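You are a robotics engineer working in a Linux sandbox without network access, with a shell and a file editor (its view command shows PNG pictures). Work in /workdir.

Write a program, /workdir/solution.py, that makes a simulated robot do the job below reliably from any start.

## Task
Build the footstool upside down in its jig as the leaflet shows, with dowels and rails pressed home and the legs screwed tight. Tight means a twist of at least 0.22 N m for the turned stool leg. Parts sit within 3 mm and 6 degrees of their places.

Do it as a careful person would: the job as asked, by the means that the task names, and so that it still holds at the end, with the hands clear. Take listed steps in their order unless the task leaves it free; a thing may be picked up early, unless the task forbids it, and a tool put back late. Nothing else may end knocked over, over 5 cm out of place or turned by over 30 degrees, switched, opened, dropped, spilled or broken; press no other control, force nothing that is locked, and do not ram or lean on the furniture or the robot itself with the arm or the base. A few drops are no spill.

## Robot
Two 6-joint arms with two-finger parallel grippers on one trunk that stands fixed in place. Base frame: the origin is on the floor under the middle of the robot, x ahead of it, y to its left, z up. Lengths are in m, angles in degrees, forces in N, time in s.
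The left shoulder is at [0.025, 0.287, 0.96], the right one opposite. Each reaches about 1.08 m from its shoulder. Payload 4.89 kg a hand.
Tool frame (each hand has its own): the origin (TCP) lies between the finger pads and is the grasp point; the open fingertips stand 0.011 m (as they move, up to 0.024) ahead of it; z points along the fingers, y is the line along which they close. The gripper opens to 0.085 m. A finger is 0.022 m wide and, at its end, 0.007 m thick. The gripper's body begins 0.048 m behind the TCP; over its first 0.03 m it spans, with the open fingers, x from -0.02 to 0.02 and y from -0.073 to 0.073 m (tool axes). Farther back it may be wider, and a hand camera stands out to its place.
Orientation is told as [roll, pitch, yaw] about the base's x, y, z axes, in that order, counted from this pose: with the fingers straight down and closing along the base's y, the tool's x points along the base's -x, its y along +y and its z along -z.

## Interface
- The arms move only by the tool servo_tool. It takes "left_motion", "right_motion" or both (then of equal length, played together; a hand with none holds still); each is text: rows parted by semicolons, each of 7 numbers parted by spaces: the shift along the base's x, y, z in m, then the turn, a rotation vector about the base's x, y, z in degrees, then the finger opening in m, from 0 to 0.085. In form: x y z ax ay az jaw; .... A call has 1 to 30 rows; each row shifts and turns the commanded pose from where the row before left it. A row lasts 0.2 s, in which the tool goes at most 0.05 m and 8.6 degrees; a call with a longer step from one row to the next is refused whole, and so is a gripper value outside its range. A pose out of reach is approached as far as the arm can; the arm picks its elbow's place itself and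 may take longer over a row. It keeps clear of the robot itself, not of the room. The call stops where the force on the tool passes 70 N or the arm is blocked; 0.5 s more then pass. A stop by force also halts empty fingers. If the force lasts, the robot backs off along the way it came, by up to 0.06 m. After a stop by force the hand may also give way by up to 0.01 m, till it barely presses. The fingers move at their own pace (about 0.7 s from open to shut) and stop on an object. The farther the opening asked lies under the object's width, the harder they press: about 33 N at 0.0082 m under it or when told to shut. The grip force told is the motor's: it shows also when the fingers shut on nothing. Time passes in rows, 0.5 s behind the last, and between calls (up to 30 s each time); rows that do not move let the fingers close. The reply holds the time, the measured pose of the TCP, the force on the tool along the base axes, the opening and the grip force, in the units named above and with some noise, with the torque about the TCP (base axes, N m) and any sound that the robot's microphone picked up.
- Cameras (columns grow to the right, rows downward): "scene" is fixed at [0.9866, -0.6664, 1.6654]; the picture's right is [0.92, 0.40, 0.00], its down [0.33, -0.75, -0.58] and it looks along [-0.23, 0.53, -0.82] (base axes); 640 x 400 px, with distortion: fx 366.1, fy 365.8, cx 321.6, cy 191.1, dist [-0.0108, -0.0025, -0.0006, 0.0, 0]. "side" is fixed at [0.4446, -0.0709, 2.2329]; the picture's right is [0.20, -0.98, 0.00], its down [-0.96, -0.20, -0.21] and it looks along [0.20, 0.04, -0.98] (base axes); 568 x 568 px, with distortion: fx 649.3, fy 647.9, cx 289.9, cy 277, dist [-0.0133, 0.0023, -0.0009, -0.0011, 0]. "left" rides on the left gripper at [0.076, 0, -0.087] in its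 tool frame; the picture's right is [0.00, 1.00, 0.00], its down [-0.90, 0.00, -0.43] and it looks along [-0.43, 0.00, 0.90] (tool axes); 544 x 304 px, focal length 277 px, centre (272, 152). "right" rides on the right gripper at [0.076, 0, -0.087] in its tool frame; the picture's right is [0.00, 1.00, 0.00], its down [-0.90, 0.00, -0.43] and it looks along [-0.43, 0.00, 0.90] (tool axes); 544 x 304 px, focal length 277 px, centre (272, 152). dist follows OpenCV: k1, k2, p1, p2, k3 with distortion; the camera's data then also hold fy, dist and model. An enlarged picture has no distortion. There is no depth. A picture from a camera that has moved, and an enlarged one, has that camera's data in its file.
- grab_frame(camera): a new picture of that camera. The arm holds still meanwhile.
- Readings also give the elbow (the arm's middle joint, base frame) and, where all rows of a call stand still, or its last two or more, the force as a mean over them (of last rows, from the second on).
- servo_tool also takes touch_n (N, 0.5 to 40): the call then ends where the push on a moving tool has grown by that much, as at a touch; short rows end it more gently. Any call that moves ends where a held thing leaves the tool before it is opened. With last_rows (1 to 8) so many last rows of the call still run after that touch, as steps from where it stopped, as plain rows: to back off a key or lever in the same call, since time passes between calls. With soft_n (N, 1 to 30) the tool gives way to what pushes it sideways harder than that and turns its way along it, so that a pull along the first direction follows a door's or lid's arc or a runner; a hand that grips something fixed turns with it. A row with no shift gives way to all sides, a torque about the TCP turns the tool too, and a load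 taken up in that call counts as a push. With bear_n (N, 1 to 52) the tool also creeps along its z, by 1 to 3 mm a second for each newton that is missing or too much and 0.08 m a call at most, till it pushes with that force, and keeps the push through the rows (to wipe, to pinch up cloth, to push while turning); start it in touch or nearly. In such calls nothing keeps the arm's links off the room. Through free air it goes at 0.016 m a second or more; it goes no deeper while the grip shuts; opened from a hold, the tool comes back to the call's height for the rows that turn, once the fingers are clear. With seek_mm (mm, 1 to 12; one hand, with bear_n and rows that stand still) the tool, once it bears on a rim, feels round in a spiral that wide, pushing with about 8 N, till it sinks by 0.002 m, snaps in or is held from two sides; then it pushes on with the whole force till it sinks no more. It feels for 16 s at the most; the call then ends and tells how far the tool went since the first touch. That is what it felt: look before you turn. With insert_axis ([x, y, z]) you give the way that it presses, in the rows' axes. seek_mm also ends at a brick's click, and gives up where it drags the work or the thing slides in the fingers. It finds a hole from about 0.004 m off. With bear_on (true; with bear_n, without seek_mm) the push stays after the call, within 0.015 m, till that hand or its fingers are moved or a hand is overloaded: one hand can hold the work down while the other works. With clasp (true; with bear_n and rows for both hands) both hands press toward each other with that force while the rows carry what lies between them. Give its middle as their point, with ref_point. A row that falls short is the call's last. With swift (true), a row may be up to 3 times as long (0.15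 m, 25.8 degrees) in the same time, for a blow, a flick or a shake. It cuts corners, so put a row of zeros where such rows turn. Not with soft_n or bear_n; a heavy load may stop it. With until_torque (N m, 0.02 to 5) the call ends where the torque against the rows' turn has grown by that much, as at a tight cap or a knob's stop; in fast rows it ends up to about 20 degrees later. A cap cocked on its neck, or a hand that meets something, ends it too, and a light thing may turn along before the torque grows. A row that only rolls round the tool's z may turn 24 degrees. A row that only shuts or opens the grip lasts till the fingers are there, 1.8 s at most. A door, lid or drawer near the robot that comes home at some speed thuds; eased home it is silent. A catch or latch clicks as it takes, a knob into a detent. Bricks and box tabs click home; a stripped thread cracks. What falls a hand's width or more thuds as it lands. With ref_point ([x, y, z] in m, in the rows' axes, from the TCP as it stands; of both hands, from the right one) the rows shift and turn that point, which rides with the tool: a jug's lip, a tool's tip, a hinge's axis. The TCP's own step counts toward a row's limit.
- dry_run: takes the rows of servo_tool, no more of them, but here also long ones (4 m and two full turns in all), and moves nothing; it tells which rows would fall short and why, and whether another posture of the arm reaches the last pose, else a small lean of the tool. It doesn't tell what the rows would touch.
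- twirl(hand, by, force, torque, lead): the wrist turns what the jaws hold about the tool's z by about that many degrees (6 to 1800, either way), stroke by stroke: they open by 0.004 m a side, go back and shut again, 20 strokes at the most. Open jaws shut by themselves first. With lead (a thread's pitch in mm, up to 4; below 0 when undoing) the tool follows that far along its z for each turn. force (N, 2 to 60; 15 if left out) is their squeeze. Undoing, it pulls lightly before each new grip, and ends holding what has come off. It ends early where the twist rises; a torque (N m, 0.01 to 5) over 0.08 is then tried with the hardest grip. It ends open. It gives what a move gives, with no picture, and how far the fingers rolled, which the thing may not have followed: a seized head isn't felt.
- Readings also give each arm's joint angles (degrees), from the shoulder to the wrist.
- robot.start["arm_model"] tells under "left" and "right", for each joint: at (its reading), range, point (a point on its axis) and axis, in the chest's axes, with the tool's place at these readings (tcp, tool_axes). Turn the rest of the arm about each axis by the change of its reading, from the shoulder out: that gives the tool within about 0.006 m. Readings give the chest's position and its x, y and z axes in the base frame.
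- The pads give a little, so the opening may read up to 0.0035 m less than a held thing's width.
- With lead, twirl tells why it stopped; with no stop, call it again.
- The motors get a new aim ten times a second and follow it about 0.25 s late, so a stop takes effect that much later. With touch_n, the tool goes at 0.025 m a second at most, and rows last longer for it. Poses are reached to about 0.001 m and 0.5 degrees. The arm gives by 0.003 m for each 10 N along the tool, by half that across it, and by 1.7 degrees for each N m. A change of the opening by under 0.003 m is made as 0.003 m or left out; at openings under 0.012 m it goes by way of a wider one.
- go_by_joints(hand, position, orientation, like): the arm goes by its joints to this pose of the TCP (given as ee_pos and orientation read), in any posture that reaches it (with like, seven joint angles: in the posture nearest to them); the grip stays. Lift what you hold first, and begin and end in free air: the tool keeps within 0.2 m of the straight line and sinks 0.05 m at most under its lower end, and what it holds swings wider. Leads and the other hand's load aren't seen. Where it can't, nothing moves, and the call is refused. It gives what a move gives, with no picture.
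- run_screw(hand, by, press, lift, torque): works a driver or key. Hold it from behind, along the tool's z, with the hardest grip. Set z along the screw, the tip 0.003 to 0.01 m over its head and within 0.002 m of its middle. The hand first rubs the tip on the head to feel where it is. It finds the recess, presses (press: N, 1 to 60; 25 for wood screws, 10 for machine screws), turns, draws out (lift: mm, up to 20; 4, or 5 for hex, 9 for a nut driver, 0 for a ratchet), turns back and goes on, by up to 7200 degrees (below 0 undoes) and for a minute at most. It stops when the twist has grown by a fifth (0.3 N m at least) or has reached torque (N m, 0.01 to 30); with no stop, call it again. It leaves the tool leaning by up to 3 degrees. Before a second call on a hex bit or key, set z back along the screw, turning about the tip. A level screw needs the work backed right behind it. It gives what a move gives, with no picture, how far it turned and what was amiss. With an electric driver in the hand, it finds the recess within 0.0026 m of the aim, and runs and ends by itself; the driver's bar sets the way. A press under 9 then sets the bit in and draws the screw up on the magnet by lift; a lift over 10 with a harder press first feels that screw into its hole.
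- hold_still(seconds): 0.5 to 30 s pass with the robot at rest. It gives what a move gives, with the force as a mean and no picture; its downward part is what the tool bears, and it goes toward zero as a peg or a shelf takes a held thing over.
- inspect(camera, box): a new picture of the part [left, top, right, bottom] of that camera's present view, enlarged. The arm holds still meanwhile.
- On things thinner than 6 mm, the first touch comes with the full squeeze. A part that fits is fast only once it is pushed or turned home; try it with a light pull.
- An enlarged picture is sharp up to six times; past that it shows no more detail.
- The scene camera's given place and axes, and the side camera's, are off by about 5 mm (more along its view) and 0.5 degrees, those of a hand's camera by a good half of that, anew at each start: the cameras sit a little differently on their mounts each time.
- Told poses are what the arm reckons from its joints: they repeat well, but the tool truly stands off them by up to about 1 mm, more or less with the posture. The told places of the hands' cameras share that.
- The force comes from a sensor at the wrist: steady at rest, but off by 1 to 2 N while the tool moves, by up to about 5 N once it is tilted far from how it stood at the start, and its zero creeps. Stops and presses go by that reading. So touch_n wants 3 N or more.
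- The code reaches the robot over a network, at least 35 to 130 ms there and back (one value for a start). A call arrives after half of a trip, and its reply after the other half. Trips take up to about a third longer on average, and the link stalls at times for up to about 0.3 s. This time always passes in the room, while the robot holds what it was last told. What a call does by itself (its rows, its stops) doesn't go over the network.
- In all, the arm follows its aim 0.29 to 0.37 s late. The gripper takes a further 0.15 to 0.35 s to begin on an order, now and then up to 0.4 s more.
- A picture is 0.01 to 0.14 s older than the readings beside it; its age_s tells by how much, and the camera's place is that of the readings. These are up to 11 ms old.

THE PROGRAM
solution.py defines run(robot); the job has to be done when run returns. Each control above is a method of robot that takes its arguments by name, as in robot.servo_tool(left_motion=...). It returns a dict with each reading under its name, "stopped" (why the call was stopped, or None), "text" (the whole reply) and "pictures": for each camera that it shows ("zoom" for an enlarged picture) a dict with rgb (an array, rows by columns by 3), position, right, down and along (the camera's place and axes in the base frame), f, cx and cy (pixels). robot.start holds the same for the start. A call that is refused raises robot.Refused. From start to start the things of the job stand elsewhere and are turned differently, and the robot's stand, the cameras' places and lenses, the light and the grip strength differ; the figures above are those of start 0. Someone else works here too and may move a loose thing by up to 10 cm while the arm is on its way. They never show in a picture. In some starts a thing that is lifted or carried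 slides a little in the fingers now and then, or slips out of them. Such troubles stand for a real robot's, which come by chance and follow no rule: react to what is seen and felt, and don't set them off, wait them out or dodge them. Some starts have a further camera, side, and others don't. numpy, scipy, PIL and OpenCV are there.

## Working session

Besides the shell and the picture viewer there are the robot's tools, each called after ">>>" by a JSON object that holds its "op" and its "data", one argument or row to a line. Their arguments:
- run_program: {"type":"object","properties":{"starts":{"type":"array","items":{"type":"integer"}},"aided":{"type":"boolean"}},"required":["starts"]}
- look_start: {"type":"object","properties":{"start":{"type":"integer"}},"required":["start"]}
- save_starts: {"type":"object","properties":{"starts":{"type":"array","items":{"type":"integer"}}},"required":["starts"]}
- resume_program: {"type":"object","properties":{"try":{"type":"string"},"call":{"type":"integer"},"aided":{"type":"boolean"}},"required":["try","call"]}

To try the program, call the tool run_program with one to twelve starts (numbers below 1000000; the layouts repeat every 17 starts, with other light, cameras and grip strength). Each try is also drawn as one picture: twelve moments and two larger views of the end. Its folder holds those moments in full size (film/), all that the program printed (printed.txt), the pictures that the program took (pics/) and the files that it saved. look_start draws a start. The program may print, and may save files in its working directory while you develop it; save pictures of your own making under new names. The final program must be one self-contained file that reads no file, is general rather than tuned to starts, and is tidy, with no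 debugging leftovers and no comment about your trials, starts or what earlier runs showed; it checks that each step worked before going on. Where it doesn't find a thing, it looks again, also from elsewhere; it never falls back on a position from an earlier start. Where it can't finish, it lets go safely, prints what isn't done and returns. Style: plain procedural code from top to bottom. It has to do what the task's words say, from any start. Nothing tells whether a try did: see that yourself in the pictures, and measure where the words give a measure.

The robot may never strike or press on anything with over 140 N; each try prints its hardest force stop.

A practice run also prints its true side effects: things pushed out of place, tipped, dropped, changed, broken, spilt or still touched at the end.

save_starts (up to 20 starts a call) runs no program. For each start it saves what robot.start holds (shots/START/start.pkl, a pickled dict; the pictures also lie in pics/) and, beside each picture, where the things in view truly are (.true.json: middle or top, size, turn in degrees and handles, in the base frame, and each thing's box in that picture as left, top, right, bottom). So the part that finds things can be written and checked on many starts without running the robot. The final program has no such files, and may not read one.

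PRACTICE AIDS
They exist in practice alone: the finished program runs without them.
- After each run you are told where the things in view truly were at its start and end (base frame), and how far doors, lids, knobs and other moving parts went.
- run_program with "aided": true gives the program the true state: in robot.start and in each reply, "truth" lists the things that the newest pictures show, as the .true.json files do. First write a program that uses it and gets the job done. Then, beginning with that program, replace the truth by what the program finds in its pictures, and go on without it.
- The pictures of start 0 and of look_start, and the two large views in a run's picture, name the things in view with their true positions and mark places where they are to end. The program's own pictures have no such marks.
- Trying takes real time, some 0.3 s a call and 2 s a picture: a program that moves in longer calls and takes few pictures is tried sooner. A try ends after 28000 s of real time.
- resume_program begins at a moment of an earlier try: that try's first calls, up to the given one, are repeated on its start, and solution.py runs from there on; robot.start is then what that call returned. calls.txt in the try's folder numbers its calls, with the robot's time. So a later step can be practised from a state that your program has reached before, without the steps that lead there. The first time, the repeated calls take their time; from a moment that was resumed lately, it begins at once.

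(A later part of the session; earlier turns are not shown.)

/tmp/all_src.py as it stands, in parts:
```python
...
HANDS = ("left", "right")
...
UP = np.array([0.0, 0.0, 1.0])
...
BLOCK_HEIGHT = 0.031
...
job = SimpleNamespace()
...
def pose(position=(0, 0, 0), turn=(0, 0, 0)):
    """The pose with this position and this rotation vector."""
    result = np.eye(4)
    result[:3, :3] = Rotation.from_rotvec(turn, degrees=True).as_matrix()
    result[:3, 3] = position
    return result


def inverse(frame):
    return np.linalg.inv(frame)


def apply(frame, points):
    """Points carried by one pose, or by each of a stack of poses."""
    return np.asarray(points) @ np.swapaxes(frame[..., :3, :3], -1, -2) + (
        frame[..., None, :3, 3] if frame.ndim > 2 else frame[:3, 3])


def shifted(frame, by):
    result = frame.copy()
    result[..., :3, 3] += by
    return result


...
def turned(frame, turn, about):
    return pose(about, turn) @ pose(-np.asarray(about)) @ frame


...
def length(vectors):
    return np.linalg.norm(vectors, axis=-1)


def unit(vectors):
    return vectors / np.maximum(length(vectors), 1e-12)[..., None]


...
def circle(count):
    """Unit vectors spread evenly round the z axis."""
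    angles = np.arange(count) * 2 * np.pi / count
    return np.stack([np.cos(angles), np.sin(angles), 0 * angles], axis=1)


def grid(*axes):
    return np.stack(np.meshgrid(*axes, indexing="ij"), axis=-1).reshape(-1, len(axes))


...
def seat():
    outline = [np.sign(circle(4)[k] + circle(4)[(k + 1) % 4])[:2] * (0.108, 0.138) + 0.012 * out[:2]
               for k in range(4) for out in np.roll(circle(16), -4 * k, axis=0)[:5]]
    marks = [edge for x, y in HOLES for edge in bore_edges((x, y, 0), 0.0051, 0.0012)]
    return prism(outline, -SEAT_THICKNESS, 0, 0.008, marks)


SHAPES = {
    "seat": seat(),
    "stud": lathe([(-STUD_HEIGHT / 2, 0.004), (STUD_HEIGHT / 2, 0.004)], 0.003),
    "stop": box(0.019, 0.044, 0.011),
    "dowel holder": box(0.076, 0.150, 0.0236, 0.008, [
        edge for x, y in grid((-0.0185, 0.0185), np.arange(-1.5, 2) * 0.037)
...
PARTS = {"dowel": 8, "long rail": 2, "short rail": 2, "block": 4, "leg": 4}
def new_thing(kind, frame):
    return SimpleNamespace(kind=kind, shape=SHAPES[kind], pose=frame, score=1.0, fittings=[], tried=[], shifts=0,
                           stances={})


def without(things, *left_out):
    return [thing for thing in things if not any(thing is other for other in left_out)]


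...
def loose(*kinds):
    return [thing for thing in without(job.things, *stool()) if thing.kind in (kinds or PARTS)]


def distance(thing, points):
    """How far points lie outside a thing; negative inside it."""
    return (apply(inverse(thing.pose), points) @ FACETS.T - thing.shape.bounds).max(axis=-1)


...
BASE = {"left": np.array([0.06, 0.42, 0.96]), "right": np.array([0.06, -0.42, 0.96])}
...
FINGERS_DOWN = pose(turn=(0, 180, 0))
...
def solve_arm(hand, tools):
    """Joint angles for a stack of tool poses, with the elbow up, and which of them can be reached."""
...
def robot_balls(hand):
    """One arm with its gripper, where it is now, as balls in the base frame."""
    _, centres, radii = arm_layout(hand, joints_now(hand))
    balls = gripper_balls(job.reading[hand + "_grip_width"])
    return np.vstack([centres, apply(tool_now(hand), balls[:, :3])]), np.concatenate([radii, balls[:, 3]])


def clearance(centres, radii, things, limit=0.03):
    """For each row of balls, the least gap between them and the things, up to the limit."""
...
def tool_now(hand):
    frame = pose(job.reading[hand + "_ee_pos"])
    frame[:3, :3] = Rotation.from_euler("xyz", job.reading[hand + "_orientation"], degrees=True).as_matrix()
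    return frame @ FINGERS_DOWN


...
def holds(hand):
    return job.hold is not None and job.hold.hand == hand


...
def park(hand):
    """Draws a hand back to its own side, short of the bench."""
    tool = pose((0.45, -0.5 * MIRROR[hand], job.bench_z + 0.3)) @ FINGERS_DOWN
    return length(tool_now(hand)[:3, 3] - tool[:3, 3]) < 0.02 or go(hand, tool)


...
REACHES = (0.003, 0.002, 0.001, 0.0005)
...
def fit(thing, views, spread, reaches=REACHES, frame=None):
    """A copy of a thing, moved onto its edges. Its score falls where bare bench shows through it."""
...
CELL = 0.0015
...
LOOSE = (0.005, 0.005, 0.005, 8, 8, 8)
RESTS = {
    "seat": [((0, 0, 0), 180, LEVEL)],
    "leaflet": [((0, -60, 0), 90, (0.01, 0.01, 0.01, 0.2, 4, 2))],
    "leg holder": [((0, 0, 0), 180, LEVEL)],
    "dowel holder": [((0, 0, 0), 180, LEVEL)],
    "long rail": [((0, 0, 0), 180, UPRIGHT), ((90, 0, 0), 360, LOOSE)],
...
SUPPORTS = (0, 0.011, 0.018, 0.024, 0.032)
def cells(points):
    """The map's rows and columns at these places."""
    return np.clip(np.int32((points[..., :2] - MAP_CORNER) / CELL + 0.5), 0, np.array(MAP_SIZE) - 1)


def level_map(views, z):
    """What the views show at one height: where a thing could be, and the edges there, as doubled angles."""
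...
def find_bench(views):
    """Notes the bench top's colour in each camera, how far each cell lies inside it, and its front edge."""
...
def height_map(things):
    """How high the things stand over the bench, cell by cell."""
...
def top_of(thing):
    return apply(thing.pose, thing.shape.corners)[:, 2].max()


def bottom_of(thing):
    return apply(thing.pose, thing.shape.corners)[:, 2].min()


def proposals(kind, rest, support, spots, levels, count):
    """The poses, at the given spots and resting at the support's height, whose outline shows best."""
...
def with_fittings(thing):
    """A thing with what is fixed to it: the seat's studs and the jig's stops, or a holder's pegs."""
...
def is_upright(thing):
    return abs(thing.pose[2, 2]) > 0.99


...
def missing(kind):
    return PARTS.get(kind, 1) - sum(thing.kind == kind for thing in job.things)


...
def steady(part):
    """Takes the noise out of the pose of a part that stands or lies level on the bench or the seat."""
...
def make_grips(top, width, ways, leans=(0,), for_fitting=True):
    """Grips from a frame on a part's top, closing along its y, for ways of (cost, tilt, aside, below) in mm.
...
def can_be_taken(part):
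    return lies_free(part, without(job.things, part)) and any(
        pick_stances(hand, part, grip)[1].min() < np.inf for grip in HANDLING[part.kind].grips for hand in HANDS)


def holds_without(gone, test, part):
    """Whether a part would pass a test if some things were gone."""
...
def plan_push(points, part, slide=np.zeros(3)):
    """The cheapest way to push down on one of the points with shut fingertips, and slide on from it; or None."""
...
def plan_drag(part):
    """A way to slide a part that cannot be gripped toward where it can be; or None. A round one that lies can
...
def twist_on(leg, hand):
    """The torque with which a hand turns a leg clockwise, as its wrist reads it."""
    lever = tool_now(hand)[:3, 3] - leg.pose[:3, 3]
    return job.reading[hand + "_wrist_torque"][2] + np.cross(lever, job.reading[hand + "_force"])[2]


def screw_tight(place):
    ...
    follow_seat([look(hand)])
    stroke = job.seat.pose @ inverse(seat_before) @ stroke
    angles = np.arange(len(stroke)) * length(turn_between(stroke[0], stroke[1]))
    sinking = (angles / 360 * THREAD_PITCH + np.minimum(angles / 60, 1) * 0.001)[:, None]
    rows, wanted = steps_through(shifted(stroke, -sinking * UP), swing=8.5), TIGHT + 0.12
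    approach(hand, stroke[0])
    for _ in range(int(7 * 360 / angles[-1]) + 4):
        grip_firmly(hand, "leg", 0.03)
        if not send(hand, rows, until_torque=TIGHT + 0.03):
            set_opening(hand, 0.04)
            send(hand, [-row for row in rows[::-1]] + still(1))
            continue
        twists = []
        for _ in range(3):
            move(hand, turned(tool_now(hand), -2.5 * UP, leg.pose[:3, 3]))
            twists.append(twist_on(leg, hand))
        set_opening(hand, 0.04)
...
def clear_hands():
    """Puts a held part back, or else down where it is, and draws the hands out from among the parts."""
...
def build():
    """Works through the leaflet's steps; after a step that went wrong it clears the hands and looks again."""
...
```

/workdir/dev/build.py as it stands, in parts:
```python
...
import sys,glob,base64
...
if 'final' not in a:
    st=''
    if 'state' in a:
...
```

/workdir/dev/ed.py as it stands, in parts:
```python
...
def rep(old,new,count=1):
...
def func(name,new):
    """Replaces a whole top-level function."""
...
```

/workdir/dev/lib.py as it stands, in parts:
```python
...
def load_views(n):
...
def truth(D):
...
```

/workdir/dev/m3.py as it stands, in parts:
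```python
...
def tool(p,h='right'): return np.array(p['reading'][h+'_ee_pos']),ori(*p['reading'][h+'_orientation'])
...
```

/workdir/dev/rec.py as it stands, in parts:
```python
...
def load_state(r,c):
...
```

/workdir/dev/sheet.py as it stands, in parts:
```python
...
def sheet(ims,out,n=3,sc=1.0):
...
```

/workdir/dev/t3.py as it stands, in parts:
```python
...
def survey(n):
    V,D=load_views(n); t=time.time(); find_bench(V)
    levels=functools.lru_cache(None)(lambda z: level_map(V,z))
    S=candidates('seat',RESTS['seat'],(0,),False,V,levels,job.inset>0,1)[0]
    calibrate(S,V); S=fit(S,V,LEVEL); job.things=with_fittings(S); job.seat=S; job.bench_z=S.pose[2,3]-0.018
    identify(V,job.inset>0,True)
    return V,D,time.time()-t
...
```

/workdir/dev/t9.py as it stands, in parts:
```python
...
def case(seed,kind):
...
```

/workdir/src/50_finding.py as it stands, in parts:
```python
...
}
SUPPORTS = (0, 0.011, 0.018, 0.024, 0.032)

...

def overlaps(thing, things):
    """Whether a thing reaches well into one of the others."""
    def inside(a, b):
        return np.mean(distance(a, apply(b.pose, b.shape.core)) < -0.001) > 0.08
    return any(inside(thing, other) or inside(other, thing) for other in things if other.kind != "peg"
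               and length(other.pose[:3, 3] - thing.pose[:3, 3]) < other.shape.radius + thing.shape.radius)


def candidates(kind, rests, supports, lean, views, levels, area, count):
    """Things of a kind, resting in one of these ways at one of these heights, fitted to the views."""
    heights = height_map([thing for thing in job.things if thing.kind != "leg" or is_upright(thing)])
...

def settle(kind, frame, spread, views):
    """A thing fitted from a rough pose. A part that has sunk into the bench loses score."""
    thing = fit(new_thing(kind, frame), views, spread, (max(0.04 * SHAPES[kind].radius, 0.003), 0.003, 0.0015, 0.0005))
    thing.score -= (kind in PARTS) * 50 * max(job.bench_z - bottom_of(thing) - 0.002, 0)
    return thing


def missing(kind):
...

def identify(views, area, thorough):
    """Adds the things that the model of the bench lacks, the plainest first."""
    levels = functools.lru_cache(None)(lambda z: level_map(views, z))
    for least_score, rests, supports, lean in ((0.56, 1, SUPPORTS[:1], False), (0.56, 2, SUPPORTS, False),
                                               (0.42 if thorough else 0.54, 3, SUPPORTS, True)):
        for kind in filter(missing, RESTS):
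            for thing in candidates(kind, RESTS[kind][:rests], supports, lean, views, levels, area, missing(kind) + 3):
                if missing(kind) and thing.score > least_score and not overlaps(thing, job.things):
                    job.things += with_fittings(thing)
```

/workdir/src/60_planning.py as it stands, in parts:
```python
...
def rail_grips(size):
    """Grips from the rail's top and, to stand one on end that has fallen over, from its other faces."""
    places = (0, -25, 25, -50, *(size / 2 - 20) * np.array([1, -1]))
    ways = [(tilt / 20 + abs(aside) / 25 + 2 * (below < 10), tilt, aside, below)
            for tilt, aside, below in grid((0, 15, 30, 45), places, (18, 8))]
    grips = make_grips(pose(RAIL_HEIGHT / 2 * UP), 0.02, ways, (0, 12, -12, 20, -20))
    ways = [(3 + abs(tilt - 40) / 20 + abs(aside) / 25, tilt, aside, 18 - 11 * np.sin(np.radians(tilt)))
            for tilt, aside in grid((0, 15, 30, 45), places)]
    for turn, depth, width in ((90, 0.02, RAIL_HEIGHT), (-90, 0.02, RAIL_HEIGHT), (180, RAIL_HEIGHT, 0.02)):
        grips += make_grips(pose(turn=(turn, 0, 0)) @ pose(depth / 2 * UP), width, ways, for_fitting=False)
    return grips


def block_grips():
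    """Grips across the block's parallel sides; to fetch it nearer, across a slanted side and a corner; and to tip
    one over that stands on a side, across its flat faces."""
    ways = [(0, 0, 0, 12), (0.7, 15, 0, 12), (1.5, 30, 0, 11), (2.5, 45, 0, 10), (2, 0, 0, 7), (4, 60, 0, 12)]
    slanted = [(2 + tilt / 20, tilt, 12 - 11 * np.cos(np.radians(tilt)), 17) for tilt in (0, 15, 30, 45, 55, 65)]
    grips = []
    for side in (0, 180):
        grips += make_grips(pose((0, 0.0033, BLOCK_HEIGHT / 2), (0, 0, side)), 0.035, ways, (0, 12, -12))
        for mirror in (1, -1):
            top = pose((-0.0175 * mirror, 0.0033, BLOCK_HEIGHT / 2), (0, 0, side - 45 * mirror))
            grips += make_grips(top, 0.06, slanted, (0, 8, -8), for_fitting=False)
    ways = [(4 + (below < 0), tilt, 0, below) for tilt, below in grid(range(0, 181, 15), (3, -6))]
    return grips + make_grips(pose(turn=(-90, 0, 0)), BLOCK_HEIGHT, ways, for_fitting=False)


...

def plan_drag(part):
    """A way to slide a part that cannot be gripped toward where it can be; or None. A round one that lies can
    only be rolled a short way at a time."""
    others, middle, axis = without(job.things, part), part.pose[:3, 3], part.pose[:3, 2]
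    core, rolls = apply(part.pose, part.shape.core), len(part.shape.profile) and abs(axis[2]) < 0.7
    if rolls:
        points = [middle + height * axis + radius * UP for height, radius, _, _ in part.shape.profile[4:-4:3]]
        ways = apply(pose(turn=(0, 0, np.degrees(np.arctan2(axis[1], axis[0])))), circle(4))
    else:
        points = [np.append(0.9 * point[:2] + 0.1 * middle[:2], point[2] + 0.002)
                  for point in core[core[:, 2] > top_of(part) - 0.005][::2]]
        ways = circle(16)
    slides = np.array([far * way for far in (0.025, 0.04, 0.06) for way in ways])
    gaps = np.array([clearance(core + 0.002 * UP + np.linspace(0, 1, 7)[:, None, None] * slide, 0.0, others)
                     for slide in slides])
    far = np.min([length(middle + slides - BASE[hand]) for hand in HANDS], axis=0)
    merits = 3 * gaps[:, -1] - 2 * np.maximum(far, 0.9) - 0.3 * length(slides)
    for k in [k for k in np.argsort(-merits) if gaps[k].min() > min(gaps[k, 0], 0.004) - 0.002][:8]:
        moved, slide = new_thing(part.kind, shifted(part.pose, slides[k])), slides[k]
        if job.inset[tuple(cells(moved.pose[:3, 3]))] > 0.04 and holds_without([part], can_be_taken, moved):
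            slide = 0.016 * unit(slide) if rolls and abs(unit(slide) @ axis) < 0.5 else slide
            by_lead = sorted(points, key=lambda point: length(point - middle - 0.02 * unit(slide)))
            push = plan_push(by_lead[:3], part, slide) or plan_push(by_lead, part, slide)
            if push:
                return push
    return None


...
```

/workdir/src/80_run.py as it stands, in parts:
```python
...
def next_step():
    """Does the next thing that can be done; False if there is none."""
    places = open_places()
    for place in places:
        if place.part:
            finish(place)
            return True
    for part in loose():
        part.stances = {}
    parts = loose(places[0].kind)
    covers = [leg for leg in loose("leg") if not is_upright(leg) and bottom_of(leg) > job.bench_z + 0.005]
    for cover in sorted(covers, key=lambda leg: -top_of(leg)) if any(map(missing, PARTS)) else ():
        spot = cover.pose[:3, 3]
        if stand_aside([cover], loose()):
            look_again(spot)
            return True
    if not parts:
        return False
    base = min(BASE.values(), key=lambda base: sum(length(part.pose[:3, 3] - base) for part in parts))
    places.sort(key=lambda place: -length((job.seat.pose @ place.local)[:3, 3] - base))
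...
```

```bash
cd /workdir; export OMP_NUM_THREADS=1 OPENBLAS_NUM_THREADS=1; time timeout 575 python dev/t9.py "dowel" "range(50)" | cut -c1-220
```

```text
dowel seed 0 L0 rest 0  seat [ 0.83 -0.05] 1s: dL60:10.8/l0
dowel seed 1 L1 rest 0 wall  [ 0.81 -0.29] 3s: dR15:3.6/l0 (dR90!:9.9 to 0.65,0.17) dR0:1.1/r0
dowel seed 2 L2 rest 0 wall  [ 0.88 -0.19] 27s: (sL15~20:8.7 to 0.80,0.44) (lR0:0.2 to 0.83,-0.55) (bR15:2.8 to 0.68,0.32) STUCK
dowel seed 3 L3 rest 0   [0.93 0.16] 3s: (DRAG dowel) dL60:10.9/l0
dowel seed 4 L4 rest 0  seat [0.86 0.03] 1s: dL45:11.3/r15
dowel seed 5 L5 rest 0   [ 0.98 -0.11] 3s: dL15:3.0/l0 (dR60:10.3 to 0.79,0.05) dR15:2.1/l15
dowel seed 6 L6 rest 0   [ 0.82 -0.05] 3s: dR15:2.9/l0 dL60:11.0/l0
dowel seed 7 L7 rest 0  seat [0.82 0.17] 1s: dL60:11.1/l0
dowel seed 8 L8 rest 0   [ 1.03 -0.34] 18s: dR0:4.6/r0 (dR90!:13.5 to 0.65,0.29 lying) dR15:7.6/r0
dowel seed 9 L9 rest 0   [ 0.65 -0.5 ] 1s: dL0:1.2/r0 dR60:10.9/r0
dowel seed 10 L10 rest 0 wall seat [ 0.73 -0.14] 3s: dR15:4.2/r0 dR60:11.0/l0
dowel seed 11 L11 rest 0 wall  [ 0.92 -0.11] 19s: (DRAG dowel) (dR90!:11.6 to 0.65,-0.19 lying) dL15:7.4/l0
dowel seed 12 L12 rest 0  seat [ 0.72 -0.02] 1s: dR60:11.2/r0
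dowel seed 13 L13 rest 0  seat [0.85 0.09] 1s: dL60:11.4/l0
dowel seed 14 L14 rest 0  seat [0.77 0.11] 1s: dR60:10.9/l0
dowel seed 15 L15 rest 0   [ 0.8  -0.14] 1s: dL60:10.9/l0
dowel seed 16 L16 rest 0   [ 0.89 -0.57] 2s: dR30:4.0/l15 dR60:11.2/l0
dowel seed 17 L0 rest 0  seat [ 0.77 -0.04] 1s: dL60:11.1/r0
dowel seed 18 L1 rest 0   [ 0.98 -0.26] 17s: dR0:1.5/l0 (dR60!:11.1 to 0.68,0.23 lying) dR60:10.9/l0
dowel seed 19 L2 rest 0 wall  [ 0.86 -0.38] 4s: (DRAG dowel) (dR60:10.5 to 0.79,0.00) dL0:1.9/l0
dowel seed 20 L3 rest 0   [ 0.71 -0.23] 13s: (dR90!:13.3 to 0.65,0.32 lying) dR15:9.4/l0
dowel seed 21 L4 rest 0 wall seat [0.89 0.1 ] 1s: dR60:11.0/r0
dowel seed 22 L5 rest 0  seat [0.75 0.07] 2s: dR30:3.2/l15 dR60:10.9/r0
dowel seed 23 L6 rest 0 wall seat [0.87 0.06] 16s: (dL90!:11.9 to 0.65,0.32 lying) dR15:8.1/l0
dowel seed 24 L7 rest 0  seat [0.86 0.22] 3s: dR30:4.6/l0 (dL60:10.6 to 0.79,0.15) dL0:1.1/l0
dowel seed 25 L8 rest 0   [ 1.02 -0.32] 1s: dR60:12.3/l0
dowel seed 26 L9 rest 0  seat [ 0.79 -0.02] 2s: dR0:1.6/r0 dL60:10.9/r0
dowel seed 27 L10 rest 0  seat [ 0.82 -0.16] 1s: dL45:11.6/r0
dowel seed 28 L11 rest 0  seat [ 0.65 -0.06] 3s: dL30:4.8/l0
dowel seed 29 L12 rest 0  seat [ 0.9 -0.1] 18s: (dR90!:10.6 to 0.68,0.17 lying) dR15:7.7/r0
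dowel seed 30 L13 rest 0 wall  [0.92 0.01] 4s: dR15:2.2/l0 (DRAG dowel) dL60:11.1/l15
dowel seed 31 L14 rest 0  seat [0.66 0.21] 3s: dL30:5.1/l0
dowel seed 32 L15 rest 0  seat [0.73 0.01] 1s: dR60:11.0/r0
dowel seed 33 L16 rest 0 wall  [0.97 0.01] 17s: dR30:3.6/l0 (DRAG dowel) (dL90!:12.8 to 0.71,0.20 lying) dR15:7.8/r15
dowel seed 34 L0 rest 0  seat [ 0.81 -0.03] 2s: dR30:3.4/l0 dR60:11.1/r0
dowel seed 35 L1 rest 0  seat [0.83 0.08] 1s: dR60:10.8/l0
dowel seed 36 L2 rest 0  seat [ 0.69 -0.17] 17s: (dL90!:11.6 to 0.68,0.23 lying) dR60:10.9/r0
dowel seed 37 L3 rest 0  seat [0.76 0.09] 2s: dL30:4.2/l0 dL60:11.1/l0
dowel seed 38 L4 rest 0  seat [ 0.77 -0.09] 19s: dR30:3.6/l15 (dL90!:10.1 to 0.71,0.20 lying) dR15:7.3/r0
dowel seed 39 L5 rest 0  seat [0.86 0.08] 2s: dR15:2.5/l0 dR60:11.0/l0
dowel seed 40 L6 rest 0  seat [ 0.79 -0.03] 2s: dL30:4.5/l0
dowel seed 41 L7 rest 0  seat [0.88 0.21] 50s: dR30:4.8/l0 (dL45:8.8 to 0.68,0.53) dL0:1.4/l0
dowel seed 42 L8 rest 0  seat [ 0.77 -0.01] 22s: dR30:4.1/l0 (dL90!:10.9 to 0.65,0.29 lying) dR15:7.6/r0
dowel seed 43 L9 rest 0   [0.93 0.  ] 18s: dR15:7.4/l0 (dL60!:11.1 to 0.65,0.29 lying) dR15:7.8/r0
dowel seed 44 L10 rest 0  seat [ 0.82 -0.09] 2s: dR15:2.4/l15 dL60:10.9/r0
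dowel seed 45 L11 rest 0  seat [ 0.72 -0.06] 2s: dR0:1.6/l0 dL60:11.0/l0
dowel seed 46 L12 rest 0  seat [ 0.79 -0.13] 2s: dL15:2.4/l0 dL60:11.0/l0
dowel seed 47 L13 rest 0  seat [0.9  0.05] 1s: dR60:11.2/r0
dowel seed 48 L14 rest 0 wall  [ 0.83 -0.33] 24s: dL15:2.2/l0 (lR0:0.1 to 0.74,-0.52) (dR90!:11.6 to 0.65,0.23 lying) dR15:7.7/l0
dowel seed 49 L15 rest 0  seat [ 0.79 -0.07] 2s: dL15:2.4/l0 dR60:11.1/r0
real	3m29.847s
user	6m34.415s
sys	0m1.005s
```

```bash
cd /workdir; cat > dev/top.py <<'E'
from lib import *
def topview(mid,half=0.2,sc=1500,hi=None):
    n=int(2*half*sc); im=np.full((n,n,3),60,np.uint8)
    for t in sorted(job.things,key=top_of):
        c=apply(t.pose,t.shape.corners)[:,:2]; px=np.int32(np.column_stack([(mid[1]-c[:,1])*sc+n/2,(mid[0]-c[:,0])*sc+n/2]))
        g=int(np.clip(100+(top_of(t)-job.bench_z)*2500,0,255)); h=cv2.convexHull(px)
        cv2.fillConvexPoly(im,h,(0,0,255) if t is hi else (g//2,g,g)); cv2.polylines(im,[h],True,(0,0,0),1)
    return im
E
cat > /tmp/a.py <<'E'
import sys; sys.path.insert(0,'dev')
from t9 import *
from top import topview
ims=[]
for a in ((2,'dowel'),(1,'block'),(8,'short rail')):
    p,t=case(*a); ims.append(topview(p.pose[:3,3],hi=p))
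import rec
rec.load_state('016_start12',224)
for t in job.things: t.shifts=0
p=min(loose('dowel'),key=lambda p:length(p.pose[:2,3]-(0.882,-0.215))); ims.append(topview(p.pose[:3,3],hi=p))
print(can_be_taken(p)); print(plan_drag(p))
sheet(ims,'/workdir/v/a.png',2)
E
export OMP_NUM_THREADS=1 OPENBLAS_NUM_THREADS=1; python /tmp/a.py
```

```text
False
namespace(cost=np.float64(1.196779437767913), hand='right', tool=array([[-0.    , -1.    ,  0.    ,  0.8801],
       [-1.    ,  0.    ,  0.    , -0.2188],
       [-0.    ,  0.    , -1.    ,  0.7745],
       [ 0.    ,  0.    ,  0.    ,  1.    ]]), slide=array([ 0.0145, -0.0067,  0.    ]))
```

View /workdir/v/a.png

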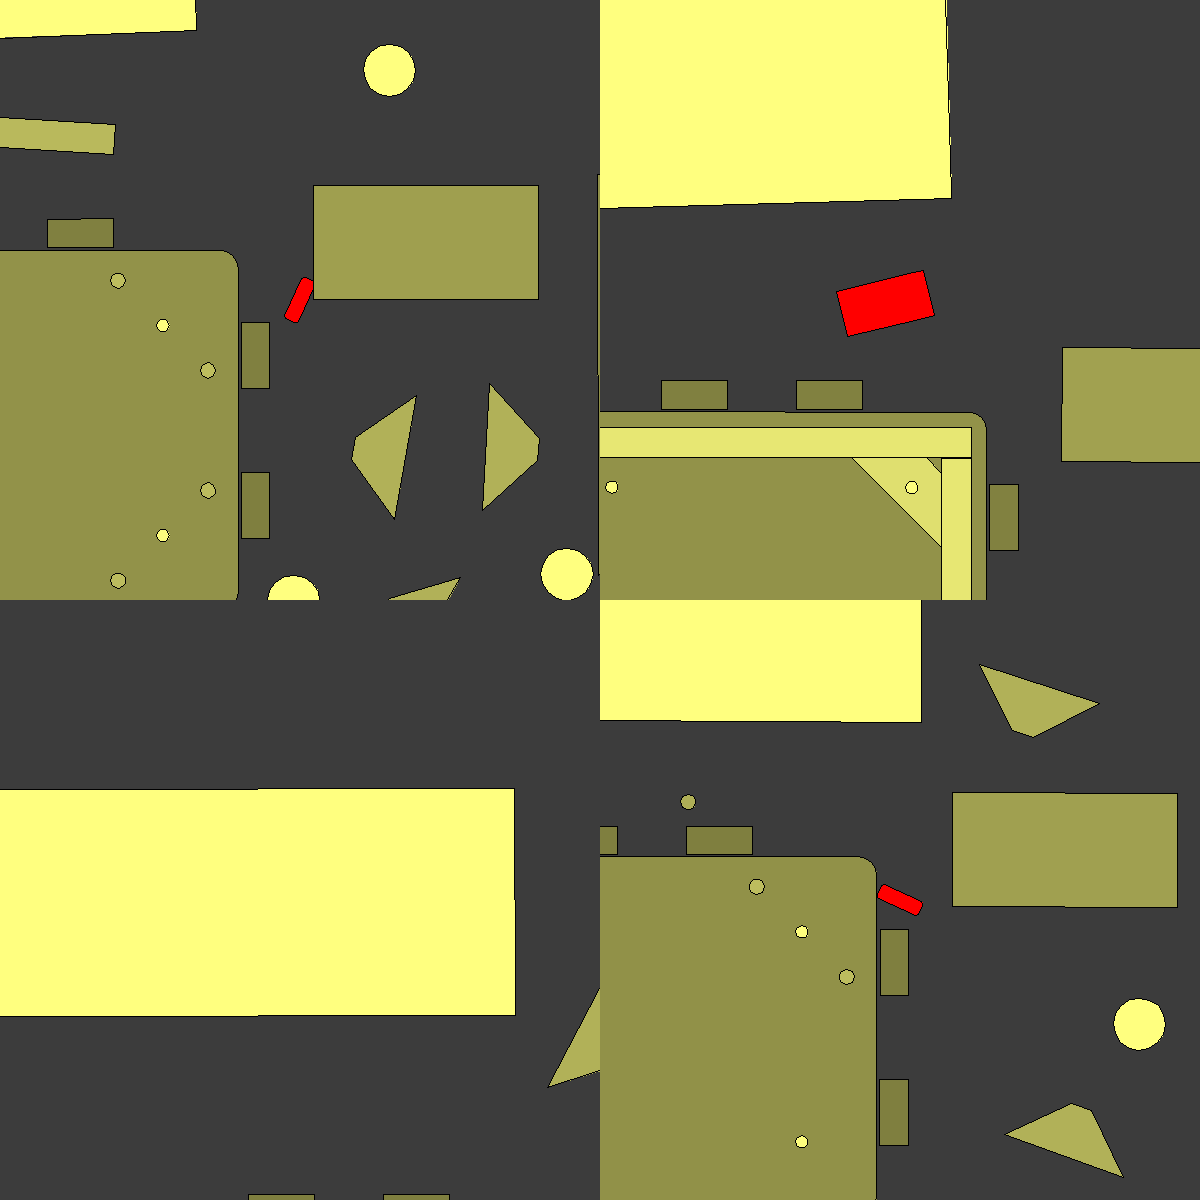

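```bash
cd /workdir/dev; cat > /tmp/e2.py <<'E'
from ed import *
func('plan_drag','''
def plan_drag(part):
    """A way to slide a part that cannot be gripped toward where it can be; or None. A round one that lies
    rolls at half the fingers' pace, and only a short way at a time."""
    others, middle, axis = without(job.things, part), part.pose[:3, 3], part.pose[:3, 2]
    core, rolls = apply(part.pose, part.shape.core), len(part.shape.profile) and abs(axis[2]) < 0.7
    if rolls:
        points = [middle + height * axis + radius * UP for height, radius, _, _ in part.shape.profile[4:-4:3]]
    else:
        points = [np.append(0.9 * point[:2] + 0.1 * middle[:2], point[2] + 0.002)
                  for point in core[core[:, 2] > top_of(part) - 0.005][::2]]
    slides = np.array([far * way for far in (0.015, 0.025, 0.04, 0.06, 0.1) for way in circle(16)])
    gaps = np.array([clearance(core + 0.002 * UP + np.linspace(0, 1, 11)[:, None, None] * slide, 0.0, others)
                     for slide in slides])
    far = np.min([length(middle + slides - BASE[hand]) for hand in HANDS], axis=0)
    across = rolls * np.outer(slides @ unit(np.cross(UP, axis)), unit(np.cross(UP, axis)))
    merits = 3 * gaps[:, -1] - 2 * np.maximum(far, 0.9) - 0.3 * length(slides) - 2 * length(across)
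    for k in [k for k in np.argsort(-merits) if gaps[k].min() > min(gaps[k, 0], 0.004) - 0.002][:16]:
        moved = new_thing(part.kind, shifted(part.pose, slides[k]))
        if job.inset[tuple(cells(moved.pose[:3, 3]))] > 0.04 and holds_without([part], can_be_taken, moved):
            slide = (slides[k] + across[k]) * 0.008 / max(length(across[k]), 0.008)
            by_lead = sorted(points, key=lambda point: length(point - middle - 0.02 * unit(slide)))
            push = plan_push(by_lead[:3], part, slide) or plan_push(by_lead, part, slide)
            if push:
                return push
    return None
''')
rep('''    ways = [(4 + (below < 0), tilt, 0, below) for tilt, below in grid(range(0, 181, 15), (3, -6))]
    return grips + make_grips(pose(turn=(-90, 0, 0)), BLOCK_HEIGHT, ways, for_fitting=False)''',
'''    ways = [(4 + (below < 0), tilt, 0, below) for tilt, below in grid(range(0, 181, 15), (3, -6))]
    return grips + make_grips(pose(turn=(-90, 0, 0)), BLOCK_HEIGHT, ways, (0, 18, -18), for_fitting=False)''')
rep('''pose(depth / 2 * UP), width, ways, for_fitting=False)''','''pose(depth / 2 * UP), width, ways, (0, 15, -15), False)''')
rep('''SUPPORTS = (0, 0.011, 0.018, 0.024, 0.032)''','''SUPPORTS = (0, 0.011, 0.018, 0.024, 0.033, 0.042, 0.051, 0.06)''')
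func('overlaps','''
def overlaps(thing, things):
    """Whether a thing reaches well into one of the others. Pins do not count, as they fit into bores."""
    def inside(a, b):
        return np.mean(distance(a, apply(b.pose, b.shape.core)) < -0.001) > 0.08

    pins = ("peg",) if thing.kind == "dowel" else ("peg", "dowel") if "rail" in thing.kind else ("peg", "stud")
    return any(inside(thing, other) or inside(other, thing) for other in things if other.kind not in pins
               and length(other.pose[:3, 3] - thing.pose[:3, 3]) < other.shape.radius + thing.shape.radius)
''')
func('candidates','''
def candidates(kind, rests, supports, askew, views, levels, area, count):
    """Things of a kind, resting in one of these ways at one of these heights, fitted to the views. One that lies
    askew may be propped up by anything within its reach."""
    heights = height_map([thing for thing in job.things if thing.kind != "leg" or is_upright(thing)])
    within_reach = cv2.dilate(heights, np.ones((int(1.5 * SHAPES[kind].radius / CELL) | 1,) * 2))
    things = []
    for rest in rests:
        props = within_reach if askew or kind == "leg" and rest[2] is LOOSE else heights
        found = []
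        for support in supports if kind in PARTS else (0,):
            spots = area & (heights < support + 0.004) & (props > support - 0.004)
            spots &= job.inset > (0.06 if kind == "leaflet" else 0)
            if spots.any():
                found += proposals(kind, rest, support, spots, levels, count)
        found.sort(key=lambda pair: -pair[0])
        things += [settle(kind, frame, LOOSE if askew else rest[2], views) for _, frame in found[:(2 + askew) * count]]
    things.sort(key=lambda thing: -thing.score)
    for share in (1, 0.6, 0.3) if askew else ():
        things = sorted((jolt(thing, views) for thing in things[:int(2 * share * count)]), key=lambda thing: -thing.score)
    return things


def jolt(thing, views):
    """The best fit that is met by jolting a thing's pose at random, again and again."""
    half = thing.shape.corners.max(axis=0)
    swing = np.minimum(np.degrees(0.012 / length(half * (1 - np.eye(3)))), 25)
    for _ in range(12):
        frame = thing.pose @ pose(job.chance.normal(0, 0.002 + 0.12 * half), job.chance.normal(0, swing))
        thing = max(thing, settle(thing.kind, frame, LOOSE, views), key=lambda thing: thing.score)
    return thing


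def turn_holes_right(rail_thing, views):
    """Turns the model of a rail over if its holes show on the other side."""
    both = [fit(new_thing(rail_thing.kind, rail_thing.pose @ pose(turn=(roll, 0, 0))), views, LOOSE, REACHES[2:])
            for roll in (0, 180)]
    if (both[1].score - 0.3) * both[1].evidence > (both[0].score - 0.3) * both[0].evidence + 12:
        rail_thing.pose = both[1].pose
''')
func('settle','''
def settle(kind, frame, spread, views):
    """A thing fitted from a rough pose. One that has sunk into the bench or into another thing loses score."""
    thing = fit(new_thing(kind, frame), views, spread, (max(0.04 * SHAPES[kind].radius, 0.003), 0.003, 0.0015, 0.0005))
    thing.score -= overlaps(thing, job.things) + (kind in PARTS) * 50 * max(job.bench_z - bottom_of(thing) - 0.002, 0)
    return thing
''')
func('identify','''
def identify(views, area, thorough):
    """Adds the things that the model of the bench lacks, the plainest first."""
    levels = functools.lru_cache(None)(lambda z: level_map(views, z))
    for least_score, rests, supports, askew in ((0.56, 1, SUPPORTS[:1], False), (0.56, 3, SUPPORTS, False),
                                                (0.44 if thorough else 0.52, 3, SUPPORTS, True)):
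        for kind in filter(missing, PARTS if askew else RESTS):
            for thing in candidates(kind, RESTS[kind][:rests], supports, askew, views, levels, area, missing(kind) + 3):
                if missing(kind) and thing.score > least_score and not overlaps(thing, job.things):
                    job.things += with_fittings(thing)
''')
rep('''    for part in loose():
        steady(part)
    job.just_looked''','''    for part in loose():
        if "rail" in part.kind:
            turn_holes_right(part, views)
        steady(part)
    job.just_looked''')
E
PYTHONPATH=. python /tmp/e2.py; cd ..; cat dev/t3.py
```

```text
import sys; sys.path.insert(0,'dev')
from lib import *
NAME={'bored corner block':'block','fluted dowel':'dowel','long stool rail':'long rail','short stool rail':'short rail'}
def survey(n):
    V,D=load_views(n); t=time.time(); find_bench(V)
    levels=functools.lru_cache(None)(lambda z: level_map(V,z))
    S=candidates('seat',RESTS['seat'],(0,),False,V,levels,job.inset>0,1)[0]
    calibrate(S,V); S=fit(S,V,LEVEL); job.things=with_fittings(S); job.seat=S; job.bench_z=S.pose[2,3]-0.018
    identify(V,job.inset>0,True)
    return V,D,time.time()-t
def report(n):
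    V,D,dt=survey(n); out=[f'== {n} {dt:.1f}s front {job.bench_front:.3f} seat {job.things[0].pose[:3,3]}']
    T=truth(D)
    for kind in RESTS:
        l=[]
        for th in job.things:
            if th.kind!=kind: continue
            c=th.pose[:3,3]; e=''
            ts=[t for t in T if NAME.get(t['name'])==kind]
            if kind=='block': c=apply(th.pose,np.array([0,0.004,0]))
            if ts: e='/%.1f'%(1000*min(length(c-t['centre']) for t in ts))
            tilt=np.degrees(np.arccos(th.pose[2,2]))
            l.append('%.2f%s%s'%(th.score,e,'<%.0f'%tilt if tilt>3 else ''))
        out.append(f'{kind}: '+' '.join(l)+(' MISSING' if len(l)<PARTS.get(kind,1) else ''))
    pickle.dump([(t.kind,t.pose,t.score) for t in job.things]+[job.mount],open(f'/workdir/data/m{n}.pkl','wb'))
    return out[0]+'\n   '+' | '.join(out[1:])
if __name__=='__main__':
    import multiprocessing as mp
    cv2.setNumThreads(1)
    with mp.Pool(2) as p:
        for r in p.imap(report,eval(sys.argv[1])): print(r,flush=True)
```

```bash
cd /workdir; mkdir -p /tmp/mbak; cp data/m*.pkl /tmp/mbak/; export OMP_NUM_THREADS=1 OPENBLAS_NUM_THREADS=1; time python dev/t3.py "range(17)" | sed -e 's/seat: [^|]*| leaflet[^|]*|[^|]*|[^|]*|//' | cut -c1-330
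```

```text
== 0 8.7s front 0.581 seat [ 0.7906 -0.0003  0.7574]
    long rail: 0.89/1.5 0.87/1.5 | short rail: 0.89/1.2 0.87/1.1 | leg: 0.81 0.79 0.73 0.73 | block: 0.79/1.6 0.78/1.9 0.76/0.9 0.76/2.0 | dowel: 0.76/1.8 0.75/1.0 0.75/1.1 0.73/1.1 0.72/0.9 0.69/0.6 0.67/1.8<4 0.65/0.8
== 1 5.4s front 0.578 seat [0.7901 0.0001 0.7578]
    long rail: 0.88/0.5 0.82/1.0 | short rail: 0.84/0.5 0.81/0.4 | leg: 0.78 0.78 0.78 0.69 | block: 0.75/1.1 0.74/1.0 0.74/0.9 0.68/0.9 | dowel: 0.70/0.9 0.69/0.7 0.69/1.4 0.69/1.2 0.68/0.7 0.67/1.0 0.65/1.4 0.64/1.3
== 2 5.0s front 0.581 seat [0.7894 0.0007 0.7579]
    long rail: 0.86/1.1 0.81/0.4 | short rail: 0.85/1.0 0.80/1.1 | leg: 0.81 0.76 0.74 0.72 | block: 0.77/0.5 0.77/1.2 0.77/0.9 0.75/0.6 | dowel: 0.73/0.5 0.73/0.7 0.71/0.8 0.70/0.7 0.70/0.3 0.70/0.9 0.70/0.3 0.70/1.0
== 3 8.0s front 0.581 seat [0.789  0.1495 0.758 ]
    long rail: 0.93/1.1 0.90/1.3 | short rail: 0.91/1.0 0.85/0.9 | leg: 0.76 0.73 0.87<92 0.83<92 | block: 0.78/0.4 0.76/1.0 0.75/1.4 0.74/0.7 | dowel: 0.72/1.0 0.72/1.4 0.71/1.0 0.70/0.7 0.70/1.3 0.69/1.4 0.69/0.9 0.64/1.1
== 4 20.2s front 0.630 seat [0.8399 0.0004 0.7583]
    long rail: 0.92/0.5 0.85/0.7 | short rail: 0.93/1.1 0.89/0.7 | leg: 0.79 0.77 0.90<92 0.87<91 | block: 0.79/1.4 0.77/0.6 0.76/0.7 0.74/0.9 | dowel: 0.74/0.8 0.74/0.6 0.70/0.6 0.70/0.8 0.68/1.0 0.66/0.7 0.65/0.5 0.54/1.1
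== 5 31.7s front 0.581 seat [0.7903 0.0503 0.7582]
    long rail: 0.93/1.2 0.91/1.1 | short rail: 0.88/0.7 0.85/0.5 | leg: 0.79 0.79 0.86<92 0.85<93 | block: 0.76/0.9 0.73/0.9 0.69/1.1 MISSING | dowel: 0.75/0.6 0.74/1.0 0.72/1.2 0.71/0.7 0.69/0.6 0.67/0.8 0.65/0.7 0.65/0.5
== 6 8.5s front 0.579 seat [0.7901 0.1498 0.7587]
    long rail: 0.87/0.8 0.81/1.3 | short rail: 0.88/1.3 0.87/1.5 | leg: 0.77 0.76 0.65 0.67 | block: 0.76/1.2 0.71/1.4 0.70/2.3 0.67/1.2 | dowel: 0.71/1.1 0.69/0.7 0.69/0.9 0.69/0.8 0.68/2.0 0.65/1.3 0.65/1.1 0.64/0.8
== 7 5.1s front 0.579 seat [0.7892 0.1501 0.7583]
    long rail: 0.90/0.4 0.89/0.7 | short rail: 0.88/0.6 0.87/0.9 | leg: 0.78 0.78 0.63 0.61 | block: 0.78/0.5 0.72/1.6 0.68/2.1 0.67/2.9 | dowel: 0.74/1.9 0.71/1.4 0.70/0.7 0.69/1.2<3 0.67/0.7 0.64/0.3 0.64/0.9 0.64/1.5
== 8 7.2s front 0.579 seat [0.7898 0.1003 0.7578]
    long rail: 0.93/0.6 0.92/1.0 | short rail: 0.91/0.5 0.85/1.0 | leg: 0.78 0.76 0.76 0.73 | block: 0.81/1.0 0.80/1.3 0.80/1.2 0.76/1.4 | dowel: 0.76/0.7 0.76/0.9 0.73/0.5 0.72/0.8 0.70/0.7 0.68/0.7 0.62/1.3 0.62/0.5
== 9 4.8s front 0.570 seat [0.7892 0.0995 0.7575]
    long rail: 0.91/0.7 0.91/1.0 | short rail: 0.87/1.0 0.83/0.6 | leg: 0.80 0.78 0.78 0.69 | block: 0.74/1.7 0.72/2.0 0.72/0.7 0.68/1.0 | dowel: 0.72/1.5 0.72/1.4 0.69/1.5 0.68/1.4 0.68/1.3 0.66/1.7 0.65/1.3 0.64/2.2
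== 10 4.7s front 0.575 seat [ 0.7898 -0.0497  0.7577]
    long rail: 0.89/0.9 0.87/0.6 | short rail: 0.86/0.6 0.84/0.5 | leg: 0.76 0.75 0.72 0.68 | block: 0.68/0.6 0.65/1.4 0.65/0.3 0.63/0.9 | dowel: 0.71/1.3<3 0.67/0.8 0.65/1.1 0.65/1.1 0.64/1.3 0.61/0.9 0.60/0.8 0.59/1.4
== 11 7.4s front 0.576 seat [0.7902 0.0001 0.7579]
    long rail: 0.94/0.7 0.89/1.0 | short rail: 0.91/0.7 0.89/0.3 | leg: 0.84 0.82 0.82 0.79 | block: 0.82/1.0 0.82/1.4 0.81/0.7 0.81/1.0 | dowel: 0.77/0.5 0.76/0.7 0.74/0.9 0.73/0.3 0.70/0.4 0.69/0.2 0.68/0.4 0.78/1.0<89
== 12 8.8s front 0.584 seat [ 0.7898 -0.0499  0.7579]
    long rail: 0.90/0.6 0.88/0.6 | short rail: 0.93/0.4 0.91/1.0 | leg: 0.79 0.77 0.70 0.61 | block: 0.81/1.1 0.81/1.0 0.77/0.9 0.70/1.2 | dowel: 0.77/0.5 0.76/0.6 0.75/0.6 0.74/0.5 0.72/0.3 0.71/0.3 0.71/0.1 0.61/0.7
== 13 4.9s front 0.576 seat [0.7898 0.0996 0.758 ]
    long rail: 0.93/0.9 0.91/0.8 | short rail: 0.86/0.9 0.82/1.0 | leg: 0.78 0.75 0.73 0.71 | block: 0.71/0.7 0.71/0.5 0.71/1.2 0.68/1.9 | dowel: 0.71/0.4 0.69/0.6 0.67/0.8 0.66/0.6 0.64/0.7 0.64/2.0 0.64/0.6 0.62/0.7
== 14 8.5s front 0.575 seat [0.7899 0.0493 0.7582]
    long rail: 0.92/0.7 0.89/0.4 | short rail: 0.88/0.3 0.87/0.4 | leg: 0.77 0.67 0.65 0.88<91 | block: 0.69/0.6 0.66/1.0 0.66/1.2 0.62/0.7 | dowel: 0.66/2.3 0.65/2.3 0.65/1.7 0.65/1.7 0.63/1.6 0.63/1.9<5 0.63/1.1<3 0.57/2.0
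== 15 20.1s front 0.582 seat [0.7897 0.0497 0.7584]
    long rail: 0.93/0.2 0.88/0.3 | short rail: 0.89/0.6 0.88/1.1 | leg: 0.79 0.77 0.74 0.70 | block: 0.77/0.8 0.76/1.1 0.75/0.4 0.72/0.5 | dowel: 0.74/1.1 0.74/1.4 0.73/0.9 0.71/1.0 0.69/1.2 0.69/1.4 0.61/0.9 0.78/0.9<31
== 16 7.5s front 0.631 seat [0.8396 0.0001 0.7587]
    long rail: 0.90/0.7 0.86/0.7 | short rail: 0.90/1.2 0.86/1.4 | leg: 0.79 0.71 0.70 0.64 | block: 0.69/1.1 0.68/0.3 0.67/1.0 0.66/1.4 | dowel: 0.68/2.9 0.68/1.8 0.67/1.8<4 0.66/1.7 0.65/2.1 0.59/2.1 0.57/2.3 0.79/3.1<91
real	1m29.515s
user	2m51.919s
sys	0m1.476s
```

```bash
cd /workdir; cat > dev/t10.py <<'E'
"""The whole build on a kinematic fake robot, vision stubbed."""
import sys; sys.path.insert(0,'dev')
import lib
from lib import *
import io, contextlib, traceback
def load_model(n):
    V,D=load_views(n); find_bench(V); M=pickle.load(open(f'data/m{n}.pkl','rb')); job.mount=M[-1]
    job.things=[]
    for k,p,s in M[:-1]:
        if k in RESTS: job.things+=with_fittings(new_thing(k,p))
    job.seat=job.things[0]; job.bench_z=job.seat.pose[2,3]-0.018
    for p in loose(): steady(p)
    job.reading=D['start']; job.just_looked=True; return V,D
class Fake:
    class Refused(Exception): pass
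    rows=0; calls=0; width=0; turns=0; unreach=0
    def servo_tool(self,left_motion=None,right_motion=None,**k):
        hand='left' if left_motion else 'right'; r=dict(job.reading,stopped=None,text='snap' if k.get('touch_n',0)>30 else ''); t=tool_now(hand); self.calls+=1
        for row in (left_motion or right_motion).split(';'):
            v=np.array(row.split(),float); assert length(v[:3])<0.05 and length(v[3:6])<8.6 and 0<=v[6]<=0.085,v
            t=shifted(turned(t,v[3:6],t[:3,3]),v[:3]); self.rows+=1
            if not solve_arm(hand,t)[1]: self.unreach+=1
        r[hand+'_ee_pos']=t[:3,3].tolist(); r[hand+'_orientation']=Rotation.from_matrix((t@inverse(FINGERS_DOWN))[:3,:3]).as_euler('xyz',degrees=True).tolist()
        if not holds(hand): r[hand+'_grip_width']=max(v[6],self.width if v[6]==0 else 0)
        r[hand+'_wrist_torque']=[0,0,0.4*(v[6]==0)]
        if 'until_torque' in k:
            self.turns+=1
            if self.turns%2==0: r['stopped']='torque'
        return r
_grip=grip_firmly
def grip(hand,kind,width): job.robot.width=width; _grip(hand,kind,width); job.robot.width=0
lib.grip_firmly=grip
lib.look=lambda hand,*a: None
lib.fit=lambda part,*a,**k: part
lib.has_changed=lambda *a: False
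lib.follow_seat=lambda v: None
lib.stool_views=lambda *a: []
lib.find_in_hand=lambda v: None
lib.height_in=lambda *a: 0.001
def _stock(views,area,thorough):
    if missing('block') and job.hid and not any(distance(l,job.hid[0][:3,3]+0.02*UP)<0.01 for l in loose('leg')): job.things.append(new_thing('block',job.hid.pop()))
lib.take_stock=_stock
_drag=drag
def drag_(push):
    part=min(loose(),key=lambda p:distance(p,push.tool[:3,3]+push.tool[:3,2]*0.024)); _drag(push); part.pose=shifted(part.pose,push.slide); print('drag')
lib.drag=drag_
_pw=post_watcher
def pw(*a):
    r=_pw(*a); job.unwatched+=not r; return r
lib.post_watcher=pw
def report(n):
    V,D=load_model(n); job.robot=Fake(); job.hid=[]; job.unwatched=0; t=time.time()
    if missing('block'):
        b=max((t for t in truth(D) if t['name']=='bored corner block'),key=lambda t:min(length(p.pose[:3,3]-t['centre']) for p in loose('block')))
        job.hid=[pose(b['centre'],(0,0,b['yaw']))]
    o=io.StringIO()
    with contextlib.redirect_stdout(o):
        try: build(); clear_hands(); print(park('left'),park('right'))
        except Exception: print(traceback.format_exc())
    return f"== {n} {time.time()-t:.0f}s calls {job.robot.calls} rows {job.robot.rows} unreach {job.robot.unreach} unwatched {job.unwatched} left {sum(not p.done for p in job.places)} "+o.getvalue()[-900:].replace('\n',' | ')
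if __name__=='__main__':
    import multiprocessing as mp
    cv2.setNumThreads(1)
    with mp.Pool(2) as p:
        for r in p.imap(report,eval(sys.argv[1])): print(r,flush=True)
E
export OMP_NUM_THREADS=1 OPENBLAS_NUM_THREADS=1; time timeout 575 python dev/t10.py "range(17)"
```

```text
== 0 22s calls 473 rows 5149 unreach 24 unwatched 0 left 0 True True | 
== 1 21s calls 473 rows 5039 unreach 0 unwatched 0 left 0 True True | 
== 2 26s calls 480 rows 5247 unreach 10 unwatched 0 left 0 True True | 
== 3 28s calls 500 rows 5418 unreach 10 unwatched 0 left 0 True True | 
== 4 27s calls 497 rows 5499 unreach 0 unwatched 0 left 0 True True | 
== 5 25s calls 496 rows 5344 unreach 10 unwatched 0 left 0 True True | 
== 6 24s calls 494 rows 5437 unreach 20 unwatched 0 left 0 True True | 
== 7 37s calls 524 rows 5688 unreach 0 unwatched 0 left 0 drag | True True | 
== 8 23s calls 496 rows 5378 unreach 10 unwatched 0 left 0 True True | 
== 9 27s calls 486 rows 5330 unreach 14 unwatched 0 left 0 True True | 
== 10 25s calls 466 rows 4942 unreach 10 unwatched 0 left 0 True True | 
== 11 21s calls 478 rows 5104 unreach 20 unwatched 0 left 0 True True | 
== 12 20s calls 475 rows 5086 unreach 10 unwatched 0 left 0 True True | 
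== 13 18s calls 481 rows 5116 unreach 12 unwatched 0 left 0 True True | 
== 14 25s calls 481 rows 5199 unreach 10 unwatched 0 left 0 True True | 
== 15 30s calls 511 rows 5513 unreach 10 unwatched 0 left 0 True True | 
== 16 40s calls 502 rows 5648 unreach 0 unwatched 0 left 0 True True | 
real	3m57.254s
user	7m26.675s
sys	0m0.581s
```

```bash
cd /workdir; python dev/build.py stop="D.troubles>9 or D.call>1500" verbose
```

```text
2124 lines
```

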